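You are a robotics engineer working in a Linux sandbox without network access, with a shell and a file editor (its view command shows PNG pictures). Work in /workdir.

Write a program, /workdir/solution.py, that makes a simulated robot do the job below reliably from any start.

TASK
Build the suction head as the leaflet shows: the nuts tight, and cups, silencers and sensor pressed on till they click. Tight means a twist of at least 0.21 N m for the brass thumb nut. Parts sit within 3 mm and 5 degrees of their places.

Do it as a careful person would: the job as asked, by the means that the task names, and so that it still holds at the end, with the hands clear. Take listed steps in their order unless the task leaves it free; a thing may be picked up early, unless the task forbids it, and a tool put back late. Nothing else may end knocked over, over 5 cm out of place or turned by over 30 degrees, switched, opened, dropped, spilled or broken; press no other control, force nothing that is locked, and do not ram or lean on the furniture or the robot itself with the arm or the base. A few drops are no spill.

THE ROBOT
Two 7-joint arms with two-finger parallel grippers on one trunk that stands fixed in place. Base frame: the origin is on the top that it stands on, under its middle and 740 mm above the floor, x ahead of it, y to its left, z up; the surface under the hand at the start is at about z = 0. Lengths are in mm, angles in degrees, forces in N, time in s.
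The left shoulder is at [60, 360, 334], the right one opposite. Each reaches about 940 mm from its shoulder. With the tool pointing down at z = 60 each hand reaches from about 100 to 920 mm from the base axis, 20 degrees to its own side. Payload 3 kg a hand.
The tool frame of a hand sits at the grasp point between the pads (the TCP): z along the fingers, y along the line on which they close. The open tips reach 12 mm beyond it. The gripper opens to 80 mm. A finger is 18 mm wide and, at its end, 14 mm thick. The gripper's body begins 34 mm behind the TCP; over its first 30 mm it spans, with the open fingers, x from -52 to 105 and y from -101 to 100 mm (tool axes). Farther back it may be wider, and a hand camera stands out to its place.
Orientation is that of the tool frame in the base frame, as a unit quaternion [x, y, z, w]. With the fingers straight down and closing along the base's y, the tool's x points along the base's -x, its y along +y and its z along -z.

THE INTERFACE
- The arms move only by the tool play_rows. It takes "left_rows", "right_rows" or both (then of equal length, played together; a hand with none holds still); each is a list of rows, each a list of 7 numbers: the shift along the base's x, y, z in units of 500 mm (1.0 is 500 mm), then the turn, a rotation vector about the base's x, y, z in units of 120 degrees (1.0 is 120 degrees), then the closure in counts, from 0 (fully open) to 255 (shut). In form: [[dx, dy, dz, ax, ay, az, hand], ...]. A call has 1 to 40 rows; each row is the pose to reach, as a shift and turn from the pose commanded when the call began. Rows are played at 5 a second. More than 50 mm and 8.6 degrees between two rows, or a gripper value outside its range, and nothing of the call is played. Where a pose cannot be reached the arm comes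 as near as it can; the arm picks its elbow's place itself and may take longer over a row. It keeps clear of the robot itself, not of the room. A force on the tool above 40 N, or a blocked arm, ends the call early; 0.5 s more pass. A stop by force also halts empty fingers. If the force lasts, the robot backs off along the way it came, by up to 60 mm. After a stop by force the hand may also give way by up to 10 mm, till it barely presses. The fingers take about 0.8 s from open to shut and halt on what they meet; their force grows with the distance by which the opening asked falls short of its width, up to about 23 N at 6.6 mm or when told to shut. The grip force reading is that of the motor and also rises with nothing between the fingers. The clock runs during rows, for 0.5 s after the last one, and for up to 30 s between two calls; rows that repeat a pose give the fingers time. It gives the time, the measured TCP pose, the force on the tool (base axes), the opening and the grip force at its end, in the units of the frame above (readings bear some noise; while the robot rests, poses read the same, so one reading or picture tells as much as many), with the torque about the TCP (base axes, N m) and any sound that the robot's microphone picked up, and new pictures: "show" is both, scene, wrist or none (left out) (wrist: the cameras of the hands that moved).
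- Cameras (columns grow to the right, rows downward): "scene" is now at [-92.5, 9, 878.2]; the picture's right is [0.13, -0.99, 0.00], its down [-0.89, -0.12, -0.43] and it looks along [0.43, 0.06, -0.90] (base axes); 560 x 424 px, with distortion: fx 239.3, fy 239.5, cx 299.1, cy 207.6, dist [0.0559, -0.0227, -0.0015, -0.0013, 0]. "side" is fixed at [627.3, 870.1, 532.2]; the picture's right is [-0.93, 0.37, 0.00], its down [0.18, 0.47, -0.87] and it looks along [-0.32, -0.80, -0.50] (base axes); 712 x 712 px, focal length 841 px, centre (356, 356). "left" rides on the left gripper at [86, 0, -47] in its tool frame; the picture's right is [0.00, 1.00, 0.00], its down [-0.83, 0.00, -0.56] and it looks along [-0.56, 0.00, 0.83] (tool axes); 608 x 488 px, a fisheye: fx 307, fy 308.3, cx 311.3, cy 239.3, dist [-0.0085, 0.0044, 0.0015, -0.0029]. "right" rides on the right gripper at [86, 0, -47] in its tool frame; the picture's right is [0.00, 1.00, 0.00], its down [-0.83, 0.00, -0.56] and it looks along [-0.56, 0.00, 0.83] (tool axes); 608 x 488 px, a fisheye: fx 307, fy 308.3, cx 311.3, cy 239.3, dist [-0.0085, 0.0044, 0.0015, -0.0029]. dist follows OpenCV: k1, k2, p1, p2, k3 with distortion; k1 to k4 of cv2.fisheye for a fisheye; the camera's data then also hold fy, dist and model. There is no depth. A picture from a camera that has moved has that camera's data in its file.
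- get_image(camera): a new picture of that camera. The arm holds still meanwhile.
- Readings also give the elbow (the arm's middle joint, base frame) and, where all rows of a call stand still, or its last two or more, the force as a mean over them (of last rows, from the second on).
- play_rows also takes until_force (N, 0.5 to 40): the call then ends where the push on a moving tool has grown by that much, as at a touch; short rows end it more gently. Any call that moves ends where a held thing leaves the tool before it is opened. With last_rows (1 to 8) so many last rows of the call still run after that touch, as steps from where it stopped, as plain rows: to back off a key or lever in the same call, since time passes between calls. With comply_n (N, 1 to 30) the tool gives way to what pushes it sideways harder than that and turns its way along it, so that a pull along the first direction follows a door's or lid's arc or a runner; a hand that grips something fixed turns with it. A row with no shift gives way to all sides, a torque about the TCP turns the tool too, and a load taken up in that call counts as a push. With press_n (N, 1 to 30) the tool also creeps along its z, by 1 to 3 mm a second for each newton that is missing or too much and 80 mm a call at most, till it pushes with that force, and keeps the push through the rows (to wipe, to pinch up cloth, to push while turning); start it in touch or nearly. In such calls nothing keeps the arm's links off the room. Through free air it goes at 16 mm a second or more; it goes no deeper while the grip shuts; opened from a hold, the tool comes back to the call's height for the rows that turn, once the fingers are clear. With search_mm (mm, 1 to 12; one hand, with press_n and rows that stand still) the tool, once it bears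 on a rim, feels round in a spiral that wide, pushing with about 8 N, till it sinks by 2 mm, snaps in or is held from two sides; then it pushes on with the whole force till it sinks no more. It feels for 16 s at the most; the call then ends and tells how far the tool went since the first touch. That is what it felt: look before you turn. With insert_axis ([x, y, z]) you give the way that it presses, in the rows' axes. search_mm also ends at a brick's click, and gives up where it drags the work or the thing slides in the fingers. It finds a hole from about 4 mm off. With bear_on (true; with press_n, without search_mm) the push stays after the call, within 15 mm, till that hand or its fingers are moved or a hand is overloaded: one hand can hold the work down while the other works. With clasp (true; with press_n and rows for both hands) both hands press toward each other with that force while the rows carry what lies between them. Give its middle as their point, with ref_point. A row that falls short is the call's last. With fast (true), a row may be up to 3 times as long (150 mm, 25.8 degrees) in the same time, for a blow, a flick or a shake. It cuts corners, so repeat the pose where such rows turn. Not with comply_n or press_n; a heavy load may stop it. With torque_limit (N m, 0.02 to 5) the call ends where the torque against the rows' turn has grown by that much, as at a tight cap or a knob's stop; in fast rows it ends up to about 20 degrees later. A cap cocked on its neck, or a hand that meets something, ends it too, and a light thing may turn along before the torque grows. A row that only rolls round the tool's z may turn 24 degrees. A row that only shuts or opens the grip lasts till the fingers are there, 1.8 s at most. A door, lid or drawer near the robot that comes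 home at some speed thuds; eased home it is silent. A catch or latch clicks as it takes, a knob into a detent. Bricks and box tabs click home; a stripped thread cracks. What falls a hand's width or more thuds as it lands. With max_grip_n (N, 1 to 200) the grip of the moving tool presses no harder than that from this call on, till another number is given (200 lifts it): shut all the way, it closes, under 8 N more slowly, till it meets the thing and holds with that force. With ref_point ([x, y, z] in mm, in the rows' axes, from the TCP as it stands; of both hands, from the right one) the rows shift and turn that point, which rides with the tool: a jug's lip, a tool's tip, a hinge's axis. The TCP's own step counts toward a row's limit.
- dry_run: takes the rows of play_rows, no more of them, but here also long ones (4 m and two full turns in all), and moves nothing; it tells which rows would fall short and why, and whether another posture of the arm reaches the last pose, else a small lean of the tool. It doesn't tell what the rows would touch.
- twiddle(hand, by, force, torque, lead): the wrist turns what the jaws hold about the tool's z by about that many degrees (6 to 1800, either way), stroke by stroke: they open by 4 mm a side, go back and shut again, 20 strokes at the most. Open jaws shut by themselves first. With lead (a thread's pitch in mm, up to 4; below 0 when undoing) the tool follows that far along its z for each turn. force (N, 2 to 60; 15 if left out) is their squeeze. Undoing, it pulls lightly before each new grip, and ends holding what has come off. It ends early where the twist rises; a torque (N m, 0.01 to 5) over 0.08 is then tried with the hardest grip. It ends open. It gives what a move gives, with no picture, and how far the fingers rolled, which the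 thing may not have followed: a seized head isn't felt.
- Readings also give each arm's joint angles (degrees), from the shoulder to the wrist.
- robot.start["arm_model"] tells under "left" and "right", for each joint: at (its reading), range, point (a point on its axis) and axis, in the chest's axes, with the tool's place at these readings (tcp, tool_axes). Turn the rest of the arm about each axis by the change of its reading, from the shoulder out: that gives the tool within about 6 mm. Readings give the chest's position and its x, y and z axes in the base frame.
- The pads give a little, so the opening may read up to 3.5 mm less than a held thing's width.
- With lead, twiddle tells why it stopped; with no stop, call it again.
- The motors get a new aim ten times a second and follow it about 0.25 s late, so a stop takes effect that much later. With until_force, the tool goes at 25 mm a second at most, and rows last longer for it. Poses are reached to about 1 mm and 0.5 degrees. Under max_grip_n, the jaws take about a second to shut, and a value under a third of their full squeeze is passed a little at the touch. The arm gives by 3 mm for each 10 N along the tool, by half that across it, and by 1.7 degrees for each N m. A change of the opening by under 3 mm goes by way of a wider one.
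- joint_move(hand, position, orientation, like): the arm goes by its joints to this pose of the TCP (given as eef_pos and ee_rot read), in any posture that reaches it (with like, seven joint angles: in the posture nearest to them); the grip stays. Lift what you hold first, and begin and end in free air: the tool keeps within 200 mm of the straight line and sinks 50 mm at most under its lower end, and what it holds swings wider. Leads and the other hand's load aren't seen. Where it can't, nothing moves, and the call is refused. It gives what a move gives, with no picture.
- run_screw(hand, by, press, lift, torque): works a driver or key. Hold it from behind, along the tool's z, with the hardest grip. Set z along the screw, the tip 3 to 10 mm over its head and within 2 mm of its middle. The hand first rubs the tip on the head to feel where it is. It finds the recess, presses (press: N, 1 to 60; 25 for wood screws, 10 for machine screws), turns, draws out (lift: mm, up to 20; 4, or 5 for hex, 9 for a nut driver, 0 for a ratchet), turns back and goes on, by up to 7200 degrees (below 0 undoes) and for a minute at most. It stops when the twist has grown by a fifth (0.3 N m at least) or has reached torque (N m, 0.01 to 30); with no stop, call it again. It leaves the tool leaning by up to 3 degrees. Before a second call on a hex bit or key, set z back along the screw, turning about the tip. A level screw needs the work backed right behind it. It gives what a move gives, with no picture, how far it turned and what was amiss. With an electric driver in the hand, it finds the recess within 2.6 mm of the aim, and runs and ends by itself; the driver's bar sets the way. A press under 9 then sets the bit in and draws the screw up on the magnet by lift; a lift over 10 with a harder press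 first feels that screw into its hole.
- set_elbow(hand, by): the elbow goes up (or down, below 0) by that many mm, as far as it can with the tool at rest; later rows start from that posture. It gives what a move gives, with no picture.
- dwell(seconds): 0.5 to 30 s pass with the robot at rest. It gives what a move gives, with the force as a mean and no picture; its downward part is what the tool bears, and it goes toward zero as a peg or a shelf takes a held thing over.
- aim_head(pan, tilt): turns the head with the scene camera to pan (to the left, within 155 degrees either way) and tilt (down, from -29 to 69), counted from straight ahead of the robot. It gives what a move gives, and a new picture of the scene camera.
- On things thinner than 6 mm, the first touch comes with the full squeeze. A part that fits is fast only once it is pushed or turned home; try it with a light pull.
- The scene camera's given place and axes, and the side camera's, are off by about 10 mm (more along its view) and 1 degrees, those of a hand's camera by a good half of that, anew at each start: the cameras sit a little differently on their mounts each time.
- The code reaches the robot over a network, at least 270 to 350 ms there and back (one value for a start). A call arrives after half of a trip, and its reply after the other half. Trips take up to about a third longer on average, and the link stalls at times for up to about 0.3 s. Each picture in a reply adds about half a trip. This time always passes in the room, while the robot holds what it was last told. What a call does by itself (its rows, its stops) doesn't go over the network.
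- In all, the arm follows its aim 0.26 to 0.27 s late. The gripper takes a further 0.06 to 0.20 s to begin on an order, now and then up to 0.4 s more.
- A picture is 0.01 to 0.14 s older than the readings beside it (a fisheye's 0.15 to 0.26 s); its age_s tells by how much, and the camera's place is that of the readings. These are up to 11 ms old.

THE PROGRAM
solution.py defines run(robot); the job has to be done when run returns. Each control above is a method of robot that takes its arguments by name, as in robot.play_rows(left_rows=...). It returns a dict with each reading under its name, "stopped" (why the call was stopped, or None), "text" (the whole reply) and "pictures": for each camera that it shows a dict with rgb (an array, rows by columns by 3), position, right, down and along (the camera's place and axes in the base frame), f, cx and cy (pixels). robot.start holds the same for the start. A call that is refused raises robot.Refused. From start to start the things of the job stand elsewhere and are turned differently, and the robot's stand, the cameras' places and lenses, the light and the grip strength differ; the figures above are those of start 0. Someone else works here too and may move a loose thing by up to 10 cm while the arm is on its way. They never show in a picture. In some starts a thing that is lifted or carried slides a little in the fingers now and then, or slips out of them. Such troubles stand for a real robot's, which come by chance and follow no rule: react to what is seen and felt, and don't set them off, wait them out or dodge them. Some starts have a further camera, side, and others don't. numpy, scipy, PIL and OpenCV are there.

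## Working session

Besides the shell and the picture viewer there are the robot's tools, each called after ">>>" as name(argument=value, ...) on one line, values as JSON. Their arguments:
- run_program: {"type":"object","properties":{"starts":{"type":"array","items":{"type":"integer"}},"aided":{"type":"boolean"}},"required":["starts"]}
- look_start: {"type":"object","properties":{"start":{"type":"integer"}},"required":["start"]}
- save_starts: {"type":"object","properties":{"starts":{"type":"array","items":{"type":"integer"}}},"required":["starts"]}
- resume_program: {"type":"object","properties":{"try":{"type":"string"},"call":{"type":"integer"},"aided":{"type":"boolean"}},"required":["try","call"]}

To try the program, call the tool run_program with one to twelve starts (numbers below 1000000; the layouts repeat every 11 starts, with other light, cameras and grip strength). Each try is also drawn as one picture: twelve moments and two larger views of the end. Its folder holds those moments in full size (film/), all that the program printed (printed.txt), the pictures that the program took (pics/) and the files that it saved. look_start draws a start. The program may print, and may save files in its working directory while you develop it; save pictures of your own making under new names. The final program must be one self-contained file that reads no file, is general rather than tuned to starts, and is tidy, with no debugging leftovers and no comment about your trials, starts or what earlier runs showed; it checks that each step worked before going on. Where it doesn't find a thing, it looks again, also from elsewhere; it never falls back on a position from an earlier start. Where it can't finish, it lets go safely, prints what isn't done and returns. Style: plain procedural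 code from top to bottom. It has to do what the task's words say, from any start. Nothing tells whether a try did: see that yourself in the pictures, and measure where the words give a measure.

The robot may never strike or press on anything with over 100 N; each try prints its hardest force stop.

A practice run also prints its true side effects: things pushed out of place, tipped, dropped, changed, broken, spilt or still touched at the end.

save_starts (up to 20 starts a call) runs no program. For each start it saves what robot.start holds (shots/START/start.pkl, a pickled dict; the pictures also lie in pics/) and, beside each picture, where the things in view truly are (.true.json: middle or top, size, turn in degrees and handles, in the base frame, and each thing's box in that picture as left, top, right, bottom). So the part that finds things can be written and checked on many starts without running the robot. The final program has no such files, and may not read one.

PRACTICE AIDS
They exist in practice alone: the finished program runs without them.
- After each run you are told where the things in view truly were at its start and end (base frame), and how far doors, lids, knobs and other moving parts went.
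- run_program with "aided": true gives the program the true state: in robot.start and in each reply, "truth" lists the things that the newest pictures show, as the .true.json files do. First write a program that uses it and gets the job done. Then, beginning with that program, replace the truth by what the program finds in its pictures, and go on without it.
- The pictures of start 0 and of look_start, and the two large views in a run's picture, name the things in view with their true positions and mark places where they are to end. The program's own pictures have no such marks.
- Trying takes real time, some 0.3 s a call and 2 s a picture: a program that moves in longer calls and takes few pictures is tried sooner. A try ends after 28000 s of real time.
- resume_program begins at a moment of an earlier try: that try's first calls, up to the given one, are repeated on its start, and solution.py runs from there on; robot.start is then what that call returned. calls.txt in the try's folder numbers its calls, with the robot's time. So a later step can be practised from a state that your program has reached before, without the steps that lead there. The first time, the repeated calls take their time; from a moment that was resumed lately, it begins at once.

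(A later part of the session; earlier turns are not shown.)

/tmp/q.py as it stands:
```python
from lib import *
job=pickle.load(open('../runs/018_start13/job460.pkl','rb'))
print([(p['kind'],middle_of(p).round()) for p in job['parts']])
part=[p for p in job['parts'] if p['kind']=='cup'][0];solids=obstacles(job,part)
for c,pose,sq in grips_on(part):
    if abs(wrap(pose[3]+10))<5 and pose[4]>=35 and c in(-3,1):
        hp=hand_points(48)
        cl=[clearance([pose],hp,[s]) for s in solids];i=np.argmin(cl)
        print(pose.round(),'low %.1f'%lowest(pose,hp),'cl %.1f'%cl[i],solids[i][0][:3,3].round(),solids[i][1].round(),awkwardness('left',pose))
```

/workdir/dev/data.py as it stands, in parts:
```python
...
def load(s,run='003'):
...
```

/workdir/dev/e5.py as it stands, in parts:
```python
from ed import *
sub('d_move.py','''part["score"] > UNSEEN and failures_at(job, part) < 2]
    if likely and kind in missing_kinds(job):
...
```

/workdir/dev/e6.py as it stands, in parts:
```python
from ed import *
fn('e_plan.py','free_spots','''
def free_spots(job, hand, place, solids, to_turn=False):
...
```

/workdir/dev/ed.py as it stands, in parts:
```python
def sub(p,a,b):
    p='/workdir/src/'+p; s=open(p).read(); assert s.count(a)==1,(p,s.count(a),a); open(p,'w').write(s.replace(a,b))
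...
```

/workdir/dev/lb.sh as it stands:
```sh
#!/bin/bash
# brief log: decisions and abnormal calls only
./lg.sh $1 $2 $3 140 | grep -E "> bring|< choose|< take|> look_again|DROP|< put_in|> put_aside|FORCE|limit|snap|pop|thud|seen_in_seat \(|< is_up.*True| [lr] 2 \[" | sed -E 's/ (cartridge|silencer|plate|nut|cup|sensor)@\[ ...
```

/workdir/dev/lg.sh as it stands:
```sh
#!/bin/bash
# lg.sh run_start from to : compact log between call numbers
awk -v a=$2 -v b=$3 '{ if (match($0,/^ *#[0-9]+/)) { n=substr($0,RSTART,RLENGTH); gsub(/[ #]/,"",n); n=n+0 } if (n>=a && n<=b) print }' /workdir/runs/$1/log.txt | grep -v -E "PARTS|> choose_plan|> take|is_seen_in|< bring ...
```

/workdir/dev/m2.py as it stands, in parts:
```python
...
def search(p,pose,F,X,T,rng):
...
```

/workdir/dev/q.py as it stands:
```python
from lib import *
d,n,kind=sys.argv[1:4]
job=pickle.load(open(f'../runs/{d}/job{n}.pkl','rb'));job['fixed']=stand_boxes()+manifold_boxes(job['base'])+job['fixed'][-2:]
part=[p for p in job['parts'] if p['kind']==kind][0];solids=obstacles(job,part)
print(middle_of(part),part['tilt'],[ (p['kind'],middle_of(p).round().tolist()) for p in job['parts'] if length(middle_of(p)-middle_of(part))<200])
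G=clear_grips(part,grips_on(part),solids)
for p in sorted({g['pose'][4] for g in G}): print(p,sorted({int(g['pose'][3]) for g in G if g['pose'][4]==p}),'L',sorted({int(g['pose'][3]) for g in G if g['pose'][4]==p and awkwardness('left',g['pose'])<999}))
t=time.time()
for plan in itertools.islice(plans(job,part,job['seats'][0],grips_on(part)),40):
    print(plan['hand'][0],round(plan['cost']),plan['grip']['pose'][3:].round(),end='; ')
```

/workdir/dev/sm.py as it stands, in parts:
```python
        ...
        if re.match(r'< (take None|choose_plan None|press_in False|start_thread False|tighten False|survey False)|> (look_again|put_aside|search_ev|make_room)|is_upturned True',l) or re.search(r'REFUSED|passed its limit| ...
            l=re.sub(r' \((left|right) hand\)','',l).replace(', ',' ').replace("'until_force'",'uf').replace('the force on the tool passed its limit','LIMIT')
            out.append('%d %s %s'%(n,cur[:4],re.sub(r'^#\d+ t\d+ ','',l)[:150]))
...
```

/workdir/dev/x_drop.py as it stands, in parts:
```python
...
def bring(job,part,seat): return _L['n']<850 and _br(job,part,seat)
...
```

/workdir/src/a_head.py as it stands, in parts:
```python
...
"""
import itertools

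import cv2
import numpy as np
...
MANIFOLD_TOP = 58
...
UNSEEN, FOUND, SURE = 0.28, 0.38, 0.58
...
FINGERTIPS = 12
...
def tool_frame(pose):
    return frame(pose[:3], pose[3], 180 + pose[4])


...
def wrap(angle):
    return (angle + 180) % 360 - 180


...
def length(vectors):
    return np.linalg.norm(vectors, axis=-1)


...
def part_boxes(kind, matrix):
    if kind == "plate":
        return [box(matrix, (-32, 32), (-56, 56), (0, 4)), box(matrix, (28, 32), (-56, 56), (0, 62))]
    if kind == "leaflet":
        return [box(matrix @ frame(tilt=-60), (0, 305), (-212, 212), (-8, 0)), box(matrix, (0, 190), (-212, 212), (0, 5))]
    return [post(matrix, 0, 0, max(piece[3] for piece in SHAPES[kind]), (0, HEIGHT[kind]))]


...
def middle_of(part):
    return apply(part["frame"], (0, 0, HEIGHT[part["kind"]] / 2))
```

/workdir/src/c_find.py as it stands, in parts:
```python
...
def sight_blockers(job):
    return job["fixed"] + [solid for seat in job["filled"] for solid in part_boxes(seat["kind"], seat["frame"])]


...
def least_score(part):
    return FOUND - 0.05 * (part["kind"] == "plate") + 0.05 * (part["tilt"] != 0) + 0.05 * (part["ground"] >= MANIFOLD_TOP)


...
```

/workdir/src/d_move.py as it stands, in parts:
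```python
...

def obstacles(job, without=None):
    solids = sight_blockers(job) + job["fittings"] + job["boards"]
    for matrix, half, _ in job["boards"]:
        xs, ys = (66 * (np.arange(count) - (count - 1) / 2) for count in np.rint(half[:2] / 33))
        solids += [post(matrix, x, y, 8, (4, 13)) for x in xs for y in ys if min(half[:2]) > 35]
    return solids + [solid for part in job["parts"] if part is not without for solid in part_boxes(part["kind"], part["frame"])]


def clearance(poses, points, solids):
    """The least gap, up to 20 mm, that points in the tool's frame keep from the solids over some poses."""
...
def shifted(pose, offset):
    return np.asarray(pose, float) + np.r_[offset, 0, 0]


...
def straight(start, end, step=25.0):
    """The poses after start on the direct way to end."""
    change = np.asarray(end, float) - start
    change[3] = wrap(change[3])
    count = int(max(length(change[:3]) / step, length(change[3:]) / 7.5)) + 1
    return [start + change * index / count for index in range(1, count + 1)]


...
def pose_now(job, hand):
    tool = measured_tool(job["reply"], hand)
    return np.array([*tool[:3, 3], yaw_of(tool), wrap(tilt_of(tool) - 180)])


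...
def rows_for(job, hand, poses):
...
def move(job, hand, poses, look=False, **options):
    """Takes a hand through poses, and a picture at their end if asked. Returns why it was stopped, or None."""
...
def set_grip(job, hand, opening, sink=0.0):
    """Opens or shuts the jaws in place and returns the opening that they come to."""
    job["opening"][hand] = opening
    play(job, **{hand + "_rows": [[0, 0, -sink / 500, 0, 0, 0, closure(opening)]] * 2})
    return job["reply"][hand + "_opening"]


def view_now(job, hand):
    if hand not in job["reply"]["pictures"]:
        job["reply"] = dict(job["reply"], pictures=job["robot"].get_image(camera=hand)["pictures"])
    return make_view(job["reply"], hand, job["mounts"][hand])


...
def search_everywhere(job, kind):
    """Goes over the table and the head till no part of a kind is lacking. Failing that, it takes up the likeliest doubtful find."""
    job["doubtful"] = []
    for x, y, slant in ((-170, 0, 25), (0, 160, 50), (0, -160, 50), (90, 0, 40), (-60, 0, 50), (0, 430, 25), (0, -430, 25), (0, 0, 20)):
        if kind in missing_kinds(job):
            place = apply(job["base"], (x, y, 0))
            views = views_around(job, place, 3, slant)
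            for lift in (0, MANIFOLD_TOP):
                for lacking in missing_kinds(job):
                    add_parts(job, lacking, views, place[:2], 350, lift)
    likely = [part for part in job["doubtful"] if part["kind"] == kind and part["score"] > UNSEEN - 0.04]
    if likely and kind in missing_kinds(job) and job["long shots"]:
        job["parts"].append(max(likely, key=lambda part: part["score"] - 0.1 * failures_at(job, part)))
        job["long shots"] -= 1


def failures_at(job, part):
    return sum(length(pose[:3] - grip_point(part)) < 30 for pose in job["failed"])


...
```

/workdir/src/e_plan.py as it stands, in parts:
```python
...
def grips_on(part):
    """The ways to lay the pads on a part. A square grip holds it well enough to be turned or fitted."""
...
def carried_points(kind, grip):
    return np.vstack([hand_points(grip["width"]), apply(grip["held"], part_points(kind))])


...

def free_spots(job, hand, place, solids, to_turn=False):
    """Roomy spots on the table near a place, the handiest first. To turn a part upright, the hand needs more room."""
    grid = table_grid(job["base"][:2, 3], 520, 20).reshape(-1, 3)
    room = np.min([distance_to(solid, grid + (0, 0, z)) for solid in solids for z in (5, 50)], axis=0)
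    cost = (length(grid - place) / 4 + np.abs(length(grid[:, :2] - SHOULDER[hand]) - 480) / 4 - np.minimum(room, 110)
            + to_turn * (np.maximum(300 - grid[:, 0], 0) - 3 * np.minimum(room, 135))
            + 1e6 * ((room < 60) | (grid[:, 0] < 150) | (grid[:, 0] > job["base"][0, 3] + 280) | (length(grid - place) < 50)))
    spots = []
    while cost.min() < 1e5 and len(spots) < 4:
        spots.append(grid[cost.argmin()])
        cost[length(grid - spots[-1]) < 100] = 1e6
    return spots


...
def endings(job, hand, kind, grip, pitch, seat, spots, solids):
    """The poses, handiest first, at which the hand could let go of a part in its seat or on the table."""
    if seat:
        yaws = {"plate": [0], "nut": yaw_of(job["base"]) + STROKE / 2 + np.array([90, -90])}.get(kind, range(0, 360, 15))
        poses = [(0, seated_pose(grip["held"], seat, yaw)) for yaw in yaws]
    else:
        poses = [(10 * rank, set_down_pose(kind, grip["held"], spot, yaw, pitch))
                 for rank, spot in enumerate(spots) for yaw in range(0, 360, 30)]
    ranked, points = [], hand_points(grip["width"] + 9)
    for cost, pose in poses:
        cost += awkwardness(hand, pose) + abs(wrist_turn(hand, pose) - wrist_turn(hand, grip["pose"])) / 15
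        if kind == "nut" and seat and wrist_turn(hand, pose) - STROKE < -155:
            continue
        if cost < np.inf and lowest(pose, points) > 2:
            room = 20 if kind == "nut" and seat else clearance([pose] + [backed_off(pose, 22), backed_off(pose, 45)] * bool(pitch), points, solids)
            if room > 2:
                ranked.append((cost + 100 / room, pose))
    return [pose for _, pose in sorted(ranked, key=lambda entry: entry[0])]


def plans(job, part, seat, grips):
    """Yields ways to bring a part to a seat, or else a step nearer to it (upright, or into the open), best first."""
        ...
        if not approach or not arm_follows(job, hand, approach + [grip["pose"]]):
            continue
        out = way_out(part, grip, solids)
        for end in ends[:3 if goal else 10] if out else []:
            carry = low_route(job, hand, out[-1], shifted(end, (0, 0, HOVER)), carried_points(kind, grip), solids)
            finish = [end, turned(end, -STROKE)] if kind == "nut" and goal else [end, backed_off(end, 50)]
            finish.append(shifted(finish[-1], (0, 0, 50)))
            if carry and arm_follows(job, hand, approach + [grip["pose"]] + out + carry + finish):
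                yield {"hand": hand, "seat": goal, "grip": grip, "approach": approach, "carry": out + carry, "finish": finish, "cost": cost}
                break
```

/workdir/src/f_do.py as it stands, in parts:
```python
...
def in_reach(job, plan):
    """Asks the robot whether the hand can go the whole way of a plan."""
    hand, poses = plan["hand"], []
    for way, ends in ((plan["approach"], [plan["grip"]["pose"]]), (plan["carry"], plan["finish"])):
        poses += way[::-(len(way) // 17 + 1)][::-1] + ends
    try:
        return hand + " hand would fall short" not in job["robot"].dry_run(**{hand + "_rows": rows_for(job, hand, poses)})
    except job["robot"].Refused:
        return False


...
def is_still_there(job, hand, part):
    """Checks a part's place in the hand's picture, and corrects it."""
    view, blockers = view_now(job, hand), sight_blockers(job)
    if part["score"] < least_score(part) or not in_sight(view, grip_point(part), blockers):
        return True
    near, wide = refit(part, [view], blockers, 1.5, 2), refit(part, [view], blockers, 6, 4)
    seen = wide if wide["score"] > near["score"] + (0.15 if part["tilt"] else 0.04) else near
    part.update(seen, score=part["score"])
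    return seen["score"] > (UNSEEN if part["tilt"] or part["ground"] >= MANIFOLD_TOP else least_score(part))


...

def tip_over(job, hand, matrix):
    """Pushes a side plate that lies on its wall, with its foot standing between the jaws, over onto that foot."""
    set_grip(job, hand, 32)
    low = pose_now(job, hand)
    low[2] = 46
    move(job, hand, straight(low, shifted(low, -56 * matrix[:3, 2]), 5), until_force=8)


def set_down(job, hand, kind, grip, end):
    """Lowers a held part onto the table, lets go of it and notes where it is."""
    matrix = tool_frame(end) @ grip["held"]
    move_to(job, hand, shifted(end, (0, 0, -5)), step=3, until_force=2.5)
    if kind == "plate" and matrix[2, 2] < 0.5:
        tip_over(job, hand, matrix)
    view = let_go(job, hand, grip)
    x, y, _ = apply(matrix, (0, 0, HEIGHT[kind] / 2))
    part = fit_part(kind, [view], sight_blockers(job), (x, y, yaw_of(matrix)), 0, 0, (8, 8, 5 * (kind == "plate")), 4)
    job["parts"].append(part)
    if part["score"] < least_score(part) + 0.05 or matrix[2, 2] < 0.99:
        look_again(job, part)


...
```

```bash
cd /workdir/dev; sed -n 232,300p ../runs/026_start220/log.txt | grep -v -E "PARTS|choose_plan  |> take" | sed -E "s/'until_force'/uf/; s/ +/ /g; s/, / /g" | cut -c1-150 | grep -v "op 79" ; cat x_drop.py
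```

```text
> bring plate@[572.0 -305.9 32.0] t90 s0.60 plate@[364.6 127.9 89.0]
 < choose_plan plan(right table grip [571.8 -334.9 56.0 -0.4 0.0] end [560.0 -374.6 56.0 0.0 0.0]) 
 #139 t442 r 15 [571.7 -334.8 106.0] -0.5 -0.0 op 20.0 F [0.1 -0.4 0.3] PIC
 #140 t444 r 7 {uf: 4} [571.4 -334.4 79.8] -0.3 -0.3 op 20.0 F [0.4 -0.6 0.6] 
 #141 t446 r 6 {uf: 4} [571.8 -335.7 55.6] 0.1 0.1 op 20.0 F [-0.7 0.3 0.2] 
 #142 t448 r 2 [571.8 -335.6 55.7] 0.1 0.1 op 4.0 F [1.1 0.4 1.0] 
 < take grip(held [-0.4 -2.0 23.7]) plate@[572.3 -306.0 32.0] t90 s0.60
 #143 t450 r 9 [561.3 -375.4 87.0] -0.3 0.1 op 4.0 F [-0.8 0.6 -1.0] 
 > set_down right plate grip(held [-0.4 -2.0 23.7]) [560.0 -374.6 56.0 0.0 0.0]
 #144 t454 r 13 {uf: 2.5} [559.7 -374.5 56.1] 0.3 0.1 op 4.0 F [0.0 0.2 -1.2] row 13 (right hand): the force on the tool changed by as mu 
 #145 t456 r 2 [559.0 -373.5 56.3] 0.3 0.1 op 31.8 F [-0.5 0.4 0.6] 
 #146 t459 r 12 {uf: 8} [560.4 -430.1 46.4] 0.3 0.1 op 32.1 F [-0.2 0.3 -0.3] 
 #147 t461 r 2 [559.8 -430.2 46.0] 0.3 0.1 op 40.8 F [0.4 0.2 -0.5] 
 #148 t464 r 12 {uf: 10} [559.7 -430.0 90.8] 0.5 -0.2 op 40.8 F [-0.1 -0.1 -0.8] PIC
 > look_again plate@[560.2 -339.8 31.0] s0.11
 #149 t466 r 8 [536.3 -338.9 176.6] -0.2 9.3 op 80.1 F [-0.5 -0.2 0.0] PIC
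 #150 t471 r 15 [560.4 -316.3 177.0] -89.9 9.4 op 80.1 F [-0.3 0.3 -0.3] PIC
 #151 t476 r 24 [559.9 -361.1 176.5] 83.1 9.4 op 80.1 F [0.1 0.8 -0.3] 
 #152 t478 r 3 [560.3 -364.9 176.3] 89.7 9.4 op 80.1 F [0.0 -0.4 0.6] PIC
 < look_again None cpu 1.3 
 < set_down None cpu 1.3 
< bring True cpu 1.5 
> bring plate@[559.6 -387.0 32.0] t90 s0.54 plate@[364.6 127.9 89.0]
 < choose_plan plan(right table grip [559.8 -416.0 56.0 0.4 0.0] end [540.0 -454.6 56.0 0.0 0.0]) 
 #154 t484 r 15 [560.2 -416.0 106.3] 0.2 -0.2 op 20.1 F [-0.1 0.7 0.0] PIC
 #155 t486 r 7 {uf: 4} [559.4 -416.7 79.5] 0.8 0.1 op 20.1 F [-0.1 -0.1 -0.1] 
 #156 t488 r 6 {uf: 4} [560.8 -416.4 56.0] 0.3 -0.1 op 20.1 F [0.0 0.4 0.1] 
 #157 t490 r 2 [560.8 -416.3 56.0] 0.3 -0.1 op 4.2 F [0.2 0.9 0.2] 
 < take grip(held [0.5 -2.0 24.0]) plate@[560.0 -387.4 32.0] t90 s0.54
 #158 t492 r 9 [539.7 -454.8 104.7] 0.3 -0.1 op 0.0 F [0.6 -0.1 -0.2] row 9 (right hand): the held thing left the tool; the comma 
 > put_aside right plate grip(held [0.5 -2.0 24.0])
 > look_again plate@[539.7 -454.8 31.0]
 #159 t494 r 4 [514.4 -454.6 175.3] -0.1 9.1 op 80.2 F [-0.1 -0.1 0.5] PIC
 #160 t498 r 15 [541.2 -479.2 178.3] 89.9 9.3 op 80.2 F [0.0 0.1 0.6] PIC
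 #161 t502 r 15 [563.9 -454.9 177.0] -179.8 9.4 op 80.2 F [-0.4 0.6 0.3] PIC
 < look_again None cpu 1.4 
 < put_aside None cpu 1.4 
< bring True cpu 1.5 
> bring plate@[559.1 -399.8 32.0] t90 s0.60 plate@[364.6 127.9 89.0]
 < choose_plan plan(right table grip [559.1 -428.8 56.0 180.2 0.0] end [525.5 -440.1 56.0 90.0 0.0]) 
 #163 t506 r 4 [559.1 -427.6 106.7] -179.8 0.0 op 20.7 F [-0.7 -0.2 -0.3] PIC
 #164 t508 r 7 {uf: 4} [558.0 -428.8 79.2] 179.5 0.1 op 20.7 F [1.2 0.4 0.1] 
 #165 t511 r 6 {uf: 4} [558.2 -429.2 56.1] 179.9 -0.1 op 20.7 F [0.2 0.3 0.3] 
 #166 t512 r 2 [558.1 -429.1 56.1] -179.8 -0.1 op 3.9 F [0.5 0.8 0.0] 
 < take grip(held [0.5 2.0 24.1]) plate@[558.7 -399.5 32.0] t90 s0.60
 #167 t517 r 20 [525.6 -440.0 86.9] 90.4 -0.2 op 3.9 F [0.1 -0.3 -1.4] 
 > set_down right plate grip(held [0.5 2.0 24.1]) [525.5 -440.1 56.0 90.0 0.0]
 #168 t520 r 12 {uf: 2.5} [526.1 -441.7 56.4] 89.8 0.3 op 3.9 F [-0.5 0.0 -1.9] row 12 (right hand): the force on the tool changed by as mu 
 #169 t522 r 2 [525.8 -440.9 56.4] 89.4 0.2 op 32.1 F [-0.1 -0.8 -0.4] 
 #170 t526 r 12 {uf: 8} [469.7 -440.7 45.3] 89.4 0.2 op 32.1 F [1.0 -0.5 0.1] 
 #171 t527 r 2 [469.7 -440.6 45.1] 89.4 0.3 op 40.6 F [-0.5 0.6 -0.8] 
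 #172 t530 r 12 {uf: 10} [469.4 -440.2 90.6] 89.4 0.2 op 40.6 F [0.3 0.2 -0.8] PIC
 > look_again plate@[564.0 -442.7 31.0] s0.11
 < look_again None cpu 1.4 
 < set_down None cpu 1.4 
< bring True cpu 1.6 
import random as _rd, sys as _sys
_mv=move
_D={'last':False}
def move(job,hand,poses,look=False,**o):
    f=_sys._getframe(1)
    if f.f_code.co_name=='bring':
        p=0.1 if _D['last'] or not f.f_locals['seat'] else {'cup':0.4,'nut':0.6}.get(f.f_locals['kind'],0.9)
        drop=_rd.random()<p
        if f.f_locals['seat']: _D['last']=drop
        if drop:
            n=len(poses);k=max(n-_rd.choice([0,1,1,2,2,3,3,4,5]),3) if _rd.random()<(0.75 if f.f_locals['kind']=='plate' else 0.4) else _rd.randint(3,n)
            if k>22: _mv(job,hand,poses[:k-12]); poses=poses[k-12:]; kk=12
            else: kk=k
            P=(list(poses)+[poses[-1]]*3)[:kk+2]; rows=rows_for(job,hand,P)
            for r in rows[kk:]: r[6]=closure(job['reply'][hand+'_opening']+9)
            _say('DROP',f.f_locals['kind'],n,k)
            play(job,**{hand+'_rows':rows}); set_grip(job,hand,0)
            return 'dropped'
    return _mv(job,hand,poses,look,**o)
def tighten(job,hand,hold,seat): return True
def inspect(job): job['seats']=[]
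_fa=fit_all
_br=bring
def bring(job,part,seat): return _L['n']<850 and _br(job,part,seat)
def fit_all(job,kind):
    if _L['n']>=850: return
    _fa(job,kind); _say('LEFT',kind,still_needed(job,kind))
    job['seats']=[s for s in job['seats'] if s['kind']!=kind and not any(q['kind']==kind in('cartridge','plate') and length(q['frame'][:2,3]-s['frame'][:2,3])<40 for q in job['seats'])]
```

```bash
cd /workdir/dev; ./lb.sh 026_start221 200 300 40; echo; ./lb.sh 026_start223 120 200 30
```

```text
> bring silencer@[536.0 -316.4 16.5] s0.76
< (right seat grip [536.0 -316.4 24.0 120.0 0.0] end [453.0 169.9 88.5 165.0 0.0]) 
#208 t696 r 2 [537.5 -316.7 24.8] 120.2 0.1 op 23.9
< take grip(held [-1.0 0.0 24.8]) silencer@[536.4 -316.2 16.5] s0.76
DROP silencer 18 12
#210 t702 r 2 [475.2 21.5 106.8] 154.8 0.0 op 0.1
> put_aside right silencer grip(held [-1.0 0.0 24.8])
> look_again
> bring silencer@[313.1 327.5 70.6] t90 s0.45
< (left table grip [322.9 327.6 83.3 0.5 15.0] end [550.5 -180.1 25.3 180.0 15.0]) cpu 2.2 
#249 t976 l 2 [322.9 328.1 83.6] 0.5 15.2 op 0.0
#250 t978 l 2 [322.9 328.1 83.6] 0.5 15.2 op 54.6
> look_again silencer@[313.1 327.5 70.6] t90 s0.45
< take None cpu 20.0 silencer@[313.1 327.5 70.6] t90 s0.45
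> bring silencer@[450.2 -25.2 16.5] t180 s0.51
< (right table grip [450.7 -26.0 31.7 120.0 -30.0] end [552.4 -167.0 18.3 120.0 50.0]) cpu 1.4 
#293 t1243 r 2 [451.2 -25.2 32.6] 120.3 -30.1 op 25.3
< take grip(held [-1.3 0.0 0.3]) silencer@[451.0 -23.9 16.5] t180 s0.51
#295 t1251 r 13 {uf: 2.5} [552.2 -166.0 17.9] 119.9 50.1 op 25.3 F [-0.2 -1.5 -0.5] row 12: FORCE 
#296 t1253 r 2 [552.2 -165.9 18.0] 119.9 50.1 op 34.1
> look_again silencer@[554.7 -181.9 16.5] s0.32

< put_in None cpu 17.3 
> bring silencer@[364.1 12.6 70.6] t90 s0.61
< (right table grip [364.1 12.6 80.6 16.7 0.0] end [560.2 -339.9 22.6 330.0 0.0]) cpu 1.2 
#127 t398 r 2 [362.8 12.9 80.3] 16.6 -0.3 op 32.2
< take grip(held [-0.3 16.5 9.7]) silencer@[363.2 12.7 70.6] t90 s0.61
DROP silencer 18 8
#129 t402 r 2 [449.9 -150.3 104.1] -4.9 0.3 op 0.1
> put_aside right silencer grip(held [-0.3 16.5 9.7])
> look_again
> bring silencer@[427.3 52.1 70.6] t90 s0.44
< (left table grip [427.3 52.1 80.6 -60.2 0.0] end [639.8 420.1 22.6 330.0 0.0]) cpu 1.9 
#170 t666 l 2 [427.7 52.0 80.5] -60.3 0.3 op 0.0
#171 t668 l 2 [427.7 52.0 80.4] -60.3 0.3 op 67.5
> look_again silencer@[427.3 52.1 70.6] t90 s0.44
< take None cpu 17.6 silencer@[427.3 52.1 70.6] t90 s0.44
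```

```bash
cd /workdir/dev; for s in 223 228; do grep -n -B6 "limit" ../runs/026_start$s/log.txt | grep -v torque_l | tail -9 | sed -E "s/'until_force'/uf/; s/ +/ /g; s/, / /g" | cut -c1-190; echo; done; ./lb.sh 026_start220 30 126 60 | grep -E "80\.|bring|FORCE" | head -20
```

```text
1258- #771 t2801 r 1 {uf: 4} [340.1 3.3 112.9] 129.9 0.4 op 70.6 F [0.2 0.5 -0.2] 
1259- #772 t2802 r 1 {uf: 4} [339.8 0.6 112.9] 129.9 -0.0 op 70.6 F [-0.5 -0.2 0.0] 
1260- #773 t2804 r 6 {uf: 4} [340.6 1.9 88.6] 129.9 -0.4 op 70.6 F [-0.5 -0.7 0.9] 
1261- #774 t2806 r 2 [347.6 11.0 101.7] 129.8 -0.6 op 20.2 F [13.4 19.4 20.5] M-0.11 
1262- < take grip(held [-0.3 16.2 27.4]) cup@[350.8 11.1 76.0] t84 s0.61
1263- #775 t2808 r 4 [348.3 11.4 101.1] 129.8 -0.5 op 20.1 F [14.7 20.5 19.4] M-0.10 
1264: #776 t2809 r 27 [348.9 12.3 102.5] 129.9 -0.6 op 18.9 F [2.5 2.8 1.4] row 2 (right hand): the force on the tool passed its limit 

437- #237 t687 l 12 {uf: 2.5} [472.4 106.2 56.5] -30.1 0.3 op 3.7 F [1.0 -0.6 -1.8] row 12 (left hand): the force on the tool changed by as muc 
438- #238 t688 l 2 [472.4 106.2 56.6] -30.1 0.3 op 31.9 F [-0.7 -0.5 -0.5] 
439- #239 t692 l 12 {uf: 8} [450.6 65.0 46.2] -30.0 0.3 op 31.9 F [2.2 -1.6 1.3] M0.12 row 12 (left hand): the force on the tool changed by as muc 
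440- #240 t694 l 2 [452.1 67.6 46.5] -29.5 0.3 op 39.7 F [7.4 4.1 0.9] M0.14 
441- #241 t695 l 12 {uf: 10} [452.1 67.6 47.6] -29.4 -0.1 op 40.9 F [1.1 -0.1 0.4] row 3 (left hand): the force on the tool changed by as much PIC
442- > look_again plate@[487.7 132.1 31.0] s0.16
443: #242 t697 l 8 [458.0 68.9 68.8] -27.9 -0.9 op 79.4 F [3.1 -0.7 -0.2] M0.12 row 3 (left hand): the force on the tool passed its limit a PIC

#32 t126 r 12 {uf: 5} [453.0 -30.1 78.9] 135.1 -0.0 op 14.9 F [0.5 0.6 0.7] row 12: FORCE 
> bring cartridge@[491.5 -114.9 21.0] s0.66
> bring silencer@[507.3 -222.4 16.5] s0.70
#93 t325 r 11 {uf: 5} [452.6 -28.8 88.6] 104.8 -20.0 op 24.2 F [0.3 0.2 -3.1] row 11: FORCE 
> bring plate@[440.5 -203.8 31.0] s0.61
#106 t352 r 9 {uf: 5} [364.8 -158.4 112.5] 0.3 0.1 op 4.1 F [-1.5 0.5 1.0] row 9: FORCE 
> bring plate@[306.1 150.6 31.0] s0.46
> bring plate@[259.4 225.6 32.0] t90 s0.59
```

```bash
cd /workdir/dev; cat ed.py; cat > /tmp/e1.py <<'E'
from ed import *
sub('f_do.py','''    """Asks the robot whether the hand can go the whole way of a plan."""
    hand, poses = plan["hand"], []
    for way, ends in ((plan["approach"], [plan["grip"]["pose"]]), (plan["carry"], plan["finish"])):
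        poses += way[::-(len(way) // 17 + 1)][::-1] + ends
    try:
        return hand + " hand would fall short" not in job["robot"].dry_run(**{hand + "_rows": rows_for(job, hand, poses)})
    except job["robot"].Refused:
        return False
''','''    """Asks the robot whether the hand can go the whole way of a plan, and notes whether it gets as far as the grip."""
    hand = plan["hand"]
    there, on = (way[::-(len(way) // 17 + 1)][::-1] for way in (plan["approach"], plan["carry"]))
    try:
        reply = job["robot"].dry_run(**{hand + "_rows": rows_for(job, hand, there + [plan["grip"]["pose"]] + on + plan["finish"])})
    except job["robot"].Refused:
        return False
    short = re.search(r"would fall short\\D*(\\d+)", reply["text"])
    plan["reaches the part"] = not short or int(short.group(1)) > len(there) + 3
    return hand + " hand would fall short" not in reply
''')
sub('a_head.py','import itertools\n','import itertools\nimport re\n')
sub('e_plan.py','''                yield {"hand": hand, "seat": goal, "grip": grip, "approach": approach, "carry": out + carry, "finish": finish, "cost": cost}
                break
''','''                plan = {"hand": hand, "seat": goal, "grip": grip, "approach": approach, "carry": out + carry, "finish": finish}
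                yield plan
                if not plan.get("reaches the part"):
                    break
''')
sub('e_plan.py','''    return [pose for _, pose in sorted(ranked, key=lambda entry: entry[0])]
''','''    unlike = []
    for _, pose in sorted(ranked, key=lambda entry: entry[0]):
        if all(length(pose[:3] - other[:3]) > 70 or abs(wrap(pose[3] - other[3])) > (20 if seat else 40) for other in unlike):
            unlike.append(pose)
    return unlike
''')
sub('e_plan.py','''            if room > 2:
                ranked''','''            if lies_on_wall(kind, tool_frame(pose) @ grip["held"]):
                room = min(room, clearance(tipping_way(pose, grip)[::3], carried_points(kind, dict(grip, width=50)), solids) - 15)
            if room > 2:
                ranked''')
sub('e_plan.py','''def free_spots(''','''def lies_on_wall(kind, matrix):
    return kind == "plate" and matrix[2, 2] < 0.5


def tipping_way(pose, grip):
    """The arc on which a fingertip pushes a side plate that lies on its wall, by the top of its upright foot, over onto that foot."""
    away, angles = -(tool_frame(pose) @ grip["held"])[:3, 2], np.radians(np.arange(0, 61, 5))
    steps = [(0, 57)] + [(10 + 57 * np.sin(angle), 57 * np.cos(angle)) for angle in angles]
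    return [shifted(pose, out * away + (0, 0, up + FINGERTIPS - pose[2])) for out, up in steps]


def free_spots(''')
sub('f_do.py','''def tip_over(job, hand, matrix):
    """Pushes a side plate that lies on its wall, with its foot standing between the jaws, over onto that foot."""
    set_grip(job, hand, 32)
    low = pose_now(job, hand)
    low[2] = 46
    move(job, hand, straight(low, shifted(low, -56 * matrix[:3, 2]), 5), until_force=8)


''','')
sub('f_do.py','''    if kind == "plate" and matrix[2, 2] < 0.5:
        tip_over(job, hand, matrix)
''','''    if lies_on_wall(kind, matrix):
        set_grip(job, hand, 24)
        move(job, hand, tipping_way(end, grip), until_force=8)
''')
sub('f_do.py','''    view, blockers = view_now(job, hand), sight_blockers(job)
    if part["score"]''','''    view, blockers = view_now(job, hand), sight_blockers(job) + loose_boxes(job, part)
    if part["score"]''')
sub('f_do.py','''    part.update(seen, score=part["score"])
    return seen["score"] > (UNSEEN if part["tilt"] or part["ground"] >= MANIFOLD_TOP else least_score(part))
''','''    if seen["score"] < (UNSEEN if part["tilt"] or part["ground"] >= MANIFOLD_TOP else least_score(part)):
        return failures_at(job, part) > 0
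    part.update(seen, score=part["score"])
    return True
''')
sub('f_do.py','''    """Checks a part's place in the hand's picture, and corrects it."""''','''    """Checks a part's place in the hand's picture, and corrects it. A part that was found again at the same place is trusted."""''')
sub('d_move.py','''    return solids + [solid for part in job["parts"] if part is not without for solid in part_boxes(part["kind"], part["frame"])]
''','''    return solids + loose_boxes(job, without)
''')
sub('d_move.py','''def obstacles(job''','''def loose_boxes(job, without):
    return [solid for part in job["parts"] if part is not without for solid in part_boxes(part["kind"], part["frame"])]


def obstacles(job''')
sub('d_move.py','''key=lambda part: part["score"] - 0.1 * failures_at(job, part)''','''key=lambda part: part["score"] - least_score(part) - 0.1 * failures_at(job, part)''')
E
cp /tmp/e1.py e_tmp.py; python e_tmp.py; grep -n "plan\[.cost.\]" ../src/* *.py | head
cat > t29.py <<'E'
from lib import *
job=pickle.load(open('../runs/026_start227/job389.pkl','rb'))
part=[p for p in job['parts'] if p['kind']=='cup' and middle_of(p)[0]<100][0]
t=time.time()
for plan in itertools.islice(plans(job,part,[s for s in job['seats'] if s['kind']=='cup'][0],grips_on(part)),16):
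    print(plan['hand'][0],plan['grip']['pose'][3:].round(),plan['finish'][0].round(), round(time.time()-t,1))
    plan['reaches the part']=plan['hand']=='left'
E
python t29.py
```

```text
def sub(p,a,b):
    p='/workdir/src/'+p; s=open(p).read(); assert s.count(a)==1,(p,s.count(a),a); open(p,'w').write(s.replace(a,b))
def fn(p,name,new):
    import re
    p='/workdir/src/'+p; s=open(p).read(); i=s.index('def %s('%name) if s.startswith('def %s('%name) else s.index('\ndef %s('%name)+1
    m=re.search(r'\n\n\n',s[i:]); j=i+m.end() if m else len(s)
    open(p,'w').write(s[:i]+(new.strip('\n')+'\n\n\n' if new else '')+s[j:])
q.py:10:    print(plan['hand'][0],round(plan['cost']),plan['grip']['pose'][3:].round(),end='; ')
r [ 90. -20.] [397.   1.  93.  60. -20.] 0.6
r [ 90. -20.] [396.  -1. 100.  60. -20.] 0.7
r [105. -20.] [397.  -2. 100.  90. -20.] 0.9
r [105. -20.] [397.   1.  93.  60. -20.] 1.1
r [ 90. -20.] [161. 201.  27.  60. -20.] 1.3
l [270.  55.] [ 162. -140.   28.  180.   55.] 1.5
l [270.  55.] [ 159. -138.   28.  300.   55.] 1.6
l [270.  55.] [538. 319.  28.  30.  55.] 1.8
l [270.  55.] [540. 318.  28.  90.  55.] 2.0
l [270.  55.] [161. 202.  28. 240.  55.] 2.0
l [270.  55.] [518. 500.  28.   0.  55.] 2.1
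l [270.  55.] [519. 502.  28. 300.  55.] 2.2
l [270.  55.] [158. 199.  28.  30.  55.] 2.3
l [270.  55.] [519. 498.  28.  60.  55.] 2.4
l [270.  60.] [ 163. -140.   29.  180.   60.] 2.8
l [270.  60.] [ 159. -138.   29.  300.   60.] 2.9
```

```bash
cd /workdir/dev; cat > e_tmp.py <<'E'
from ed import *
sub('f_do.py','''    short = re.search(r"would fall short\\D*(\\d+)", reply["text"])
''','''    short = re.search(hand + r" hand would fall short\\D*(\\d+)", reply["text"])
''')
sub('f_do.py','''    return hand + " hand would fall short" not in reply
''','''    return not short
''')
E
python e_tmp.py; sed -i "s/round(plan\['cost'\]),//" q.py; cat > t30.py <<'E'
from lib import *
job=pickle.load(open('../runs/026_start220/job137.pkl','rb'))
part=[p for p in job['parts'] if p['kind']=='plate'][0]
t=time.time()
for plan in itertools.islice(plans(job,part,[s for s in job['seats'] if s['kind']=='plate'][0],grips_on(part)),3):
    print(plan['hand'][0],plan['grip']['pose'].round(),plan['finish'][0].round(), round(time.time()-t,1))
print(np.array(tipping_way(plan['finish'][0],plan['grip'])))
E
ls ../runs/026_start220 | tr '\n' ' '; python t30.py; cat build.py
```

```text
calls.pkl calls.txt film film.png job013.pkl job024.pkl job034.pkl job083.pkl job095.pkl job108.pkl job125.pkl job137.pkl job152.pkl job161.pkl job176.pkl job191.pkl job207.pkl job224.pkl job240.pkl job255.pkl job270.pkl job285.pkl job300.pkl job326.pkl job335.pkl job352.pkl job391.pkl job406.pkl job422.pkl job435.pkl job452.pkl job464.pkl job477.pkl job495.pkl job511.pkl job524.pkl job543.pkl job564.pkl job581.pkl job583.pkl job592.pkl job606.pkl job620.pkl job636.pkl job646.pkl log.txt pics printed.txt solution.py r [ 572. -335.   56.   -0.    0.] [ 560. -375.   56.    0.    0.] 0.2
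r [ 572. -335.   56.   -0.  -15.] [ 560. -375.   56.    0.  -15.] 0.5
r [ 572. -335.   56.  180.    0.] [ 547. -367.   56.  120.    0.] 0.6
[[ 547.44 -367.31   69.    120.      0.  ]
 [ 538.78 -372.31   69.    120.      0.  ]
 [ 534.48 -374.79   68.78  120.      0.  ]
 [ 530.21 -377.26   68.13  120.      0.  ]
 [ 526.01 -379.69   67.06  120.      0.  ]
 [ 521.9  -382.06   65.56  120.      0.  ]
 [ 517.92 -384.35   63.66  120.      0.  ]
 [ 514.1  -386.56   61.36  120.      0.  ]
 [ 510.47 -388.66   58.69  120.      0.  ]
 [ 507.05 -390.63   55.66  120.      0.  ]
 [ 503.88 -392.46   52.31  120.      0.  ]
 [ 500.97 -394.14   48.64  120.      0.  ]
 [ 498.35 -395.65   44.69  120.      0.  ]
 [ 496.03 -396.99   40.5   120.      0.  ]]
import glob,sys
parts=[open(f).read().strip('\n') for f in sorted(glob.glob('/workdir/src/[a-y]_*.py'))]
for extra in sys.argv[1:]: parts.append(open('/workdir/dev/'+extra).read().strip('\n'))
open('/workdir/solution.py','w').write('\n\n\n'.join(parts)+'\n')
compile(open('/workdir/solution.py').read(),'solution.py','exec')
```

```bash
cd /workdir/dev; cat > x_exp.py <<'E'
def _load(robot,path):
    job=_pk.load(open(path,'rb')); job.update(robot=robot,reply=robot.start); return job
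def _run(robot):
    job=_load(robot,'/workdir/runs/026_start220/job137.pkl')
    for k in range(3):
        parts=[p for p in job['parts'] if p['kind']=='plate' and p['tilt']==90]
        if parts: bring(job,parts[0],None)
E
python build.py x_log.py x_exp.py; sed -n 135,141p ../runs/026_start220/calls.txt | cut -c1-100
```

```text
135 428.5 s play_rows
136 434.4 s play_rows
137 435.8 s play_rows
138 437.7 s dry_run
139 441.5 s play_rows
140 444.0 s play_rows
141 446.1 s play_rows
```

>>> resume_program(try="026_start220", call=137)

```text
start 220: the program ran to its end; ended at 477 s after 15 calls; force stops 0; side effects: none; picture: runs/027_start220/film.png
truly, at the start (base frame, mm): slotted side plate middle [306.0, 151.0, 31.0], turned 85.0 degrees; slotted side plate middle [380.0, -167.0, 31.0], turned -60.0 degrees; ejector cartridge middle [371.0, -374.0, 21.0], turned 121.0 degrees; ejector cartridge middle [492.0, -115.0, 21.0], turned 164.0 degrees; suction cup middle [264.0, 356.0, 25.0], turned 77.0 degrees; suction cup middle [222.0, 257.0, 17.0], turned -94.0 degrees; suction cup middle [491.0, 176.0, 17.0], turned 90.0 degrees; suction cup middle [134.0, 143.0, 17.0], turned -128.0 degrees; suction cup middle [368.0, 242.0, 17.0], turned 39.0 degrees; suction cup middle [607.0, 363.0, 17.0], turned -108.0 degrees; brass thumb nut middle [150.0, 260.0, 8.0], turned 168.0 degrees; brass thumb nut middle [288.0, 515.0, 8.0], turned 98.0 degrees; brass thumb nut middle [197.0, -17.0, 8.0], turned 136.0 degrees; brass thumb nut middle [75.0, -198.0, 8.0], turned -28.0 degrees; silencer middle [508.0, -223.0, 17.0], turned -20.0 degrees; silencer middle [80.0, -92.0, 17.0], turned -144.0 degrees
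truly, at the end (base frame, mm): slotted side plate middle [558.0, -419.0, 31.0], turned 88.0 degrees; slotted side plate middle [364.0, -129.0, 89.0], turned -90.0 degrees; ejector cartridge middle [452.0, -30.0, 63.0], turned 151.0 degrees; ejector cartridge middle [434.0, -9.0, 8.0], turned 9.0 degrees; suction cup middle [264.0, 356.0, 25.0], turned 77.0 degrees; suction cup middle [217.0, 260.0, 17.0], turned -93.0 degrees; suction cup middle [491.0, 176.0, 17.0], turned 90.0 degrees; suction cup middle [134.0, 143.0, 17.0], turned -128.0 degrees; suction cup middle [368.0, 242.0, 17.0], turned 39.0 degrees; suction cup middle [607.0, 363.0, 17.0], turned -108.0 degrees; brass thumb nut middle [150.0, 260.0, 8.0], turned 168.0 degrees; brass thumb nut middle [288.0, 515.0, 8.0], turned 98.0 degrees; brass thumb nut middle [197.0, -17.0, 8.0], turned 136.0 degrees; brass thumb nut middle [75.0, -198.0, 8.0], turned -28.0 degrees; silencer middle [453.0, -30.0, 81.0], turned -35.0 degrees; silencer middle [80.0, -92.0, 17.0], turned -144.0 degrees
```

```bash
cd /workdir/dev; ./lg.sh 027_start220 5 15 150 | tail -14; python build.py x_log.py
```

```text
#6 t449 r 9 [561.0 -375.4 86.8] -0.2 -0.1 op 3.8 F [0.3 0.2 -1.7] 
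> set_down right plate grip(held [0.3 -2.0 24.3]) [560.0 -374.6 56.0 0.0 0.0]
#7 t453 r 12 {uf: 2.5} [559.8 -374.9 56.4] 0.3 0.1 op 3.8 F [0.8 0.2 -1.5] row 12: FORCE 
#8 t454 r 2 [559.4 -373.9 56.5] 0.3 0.1 op 23.9 F [0.0 0.2 0.5] 
#9 t458 r 14 {uf: 8} [560.0 -434.2 40.5] -0.2 -0.1 op 23.9 F [0.4 0.7 -0.2] 
#10 t460 r 2 [559.8 -434.2 40.0] -0.2 -0.1 op 32.9 F [0.1 -0.5 0.2] 
#11 t463 r 12 {uf: 10} [560.3 -434.2 85.5] -0.2 -0.1 op 32.9 F [-0.5 -0.8 0.6] PIC
> look_again plate@[571.0 -352.8 31.0] s0.11
#12 t466 r 7 [546.9 -351.1 175.7] -0.0 9.1 op 79.7 F [0.0 -0.2 0.2] PIC
#13 t470 r 15 [571.7 -330.5 177.9] -90.0 9.4 op 79.7 F [0.2 0.1 -0.4] PIC
#14 t475 r 24 [569.9 -374.1 175.9] 83.4 9.4 op 79.7 F [-0.5 -0.4 -0.5] 
#15 t477 r 3 [571.5 -377.1 177.4] 89.8 9.3 op 79.7 F [0.8 -1.0 0.2] PIC
< look_again None cpu 1.3 
< set_down None cpu 1.3 
```

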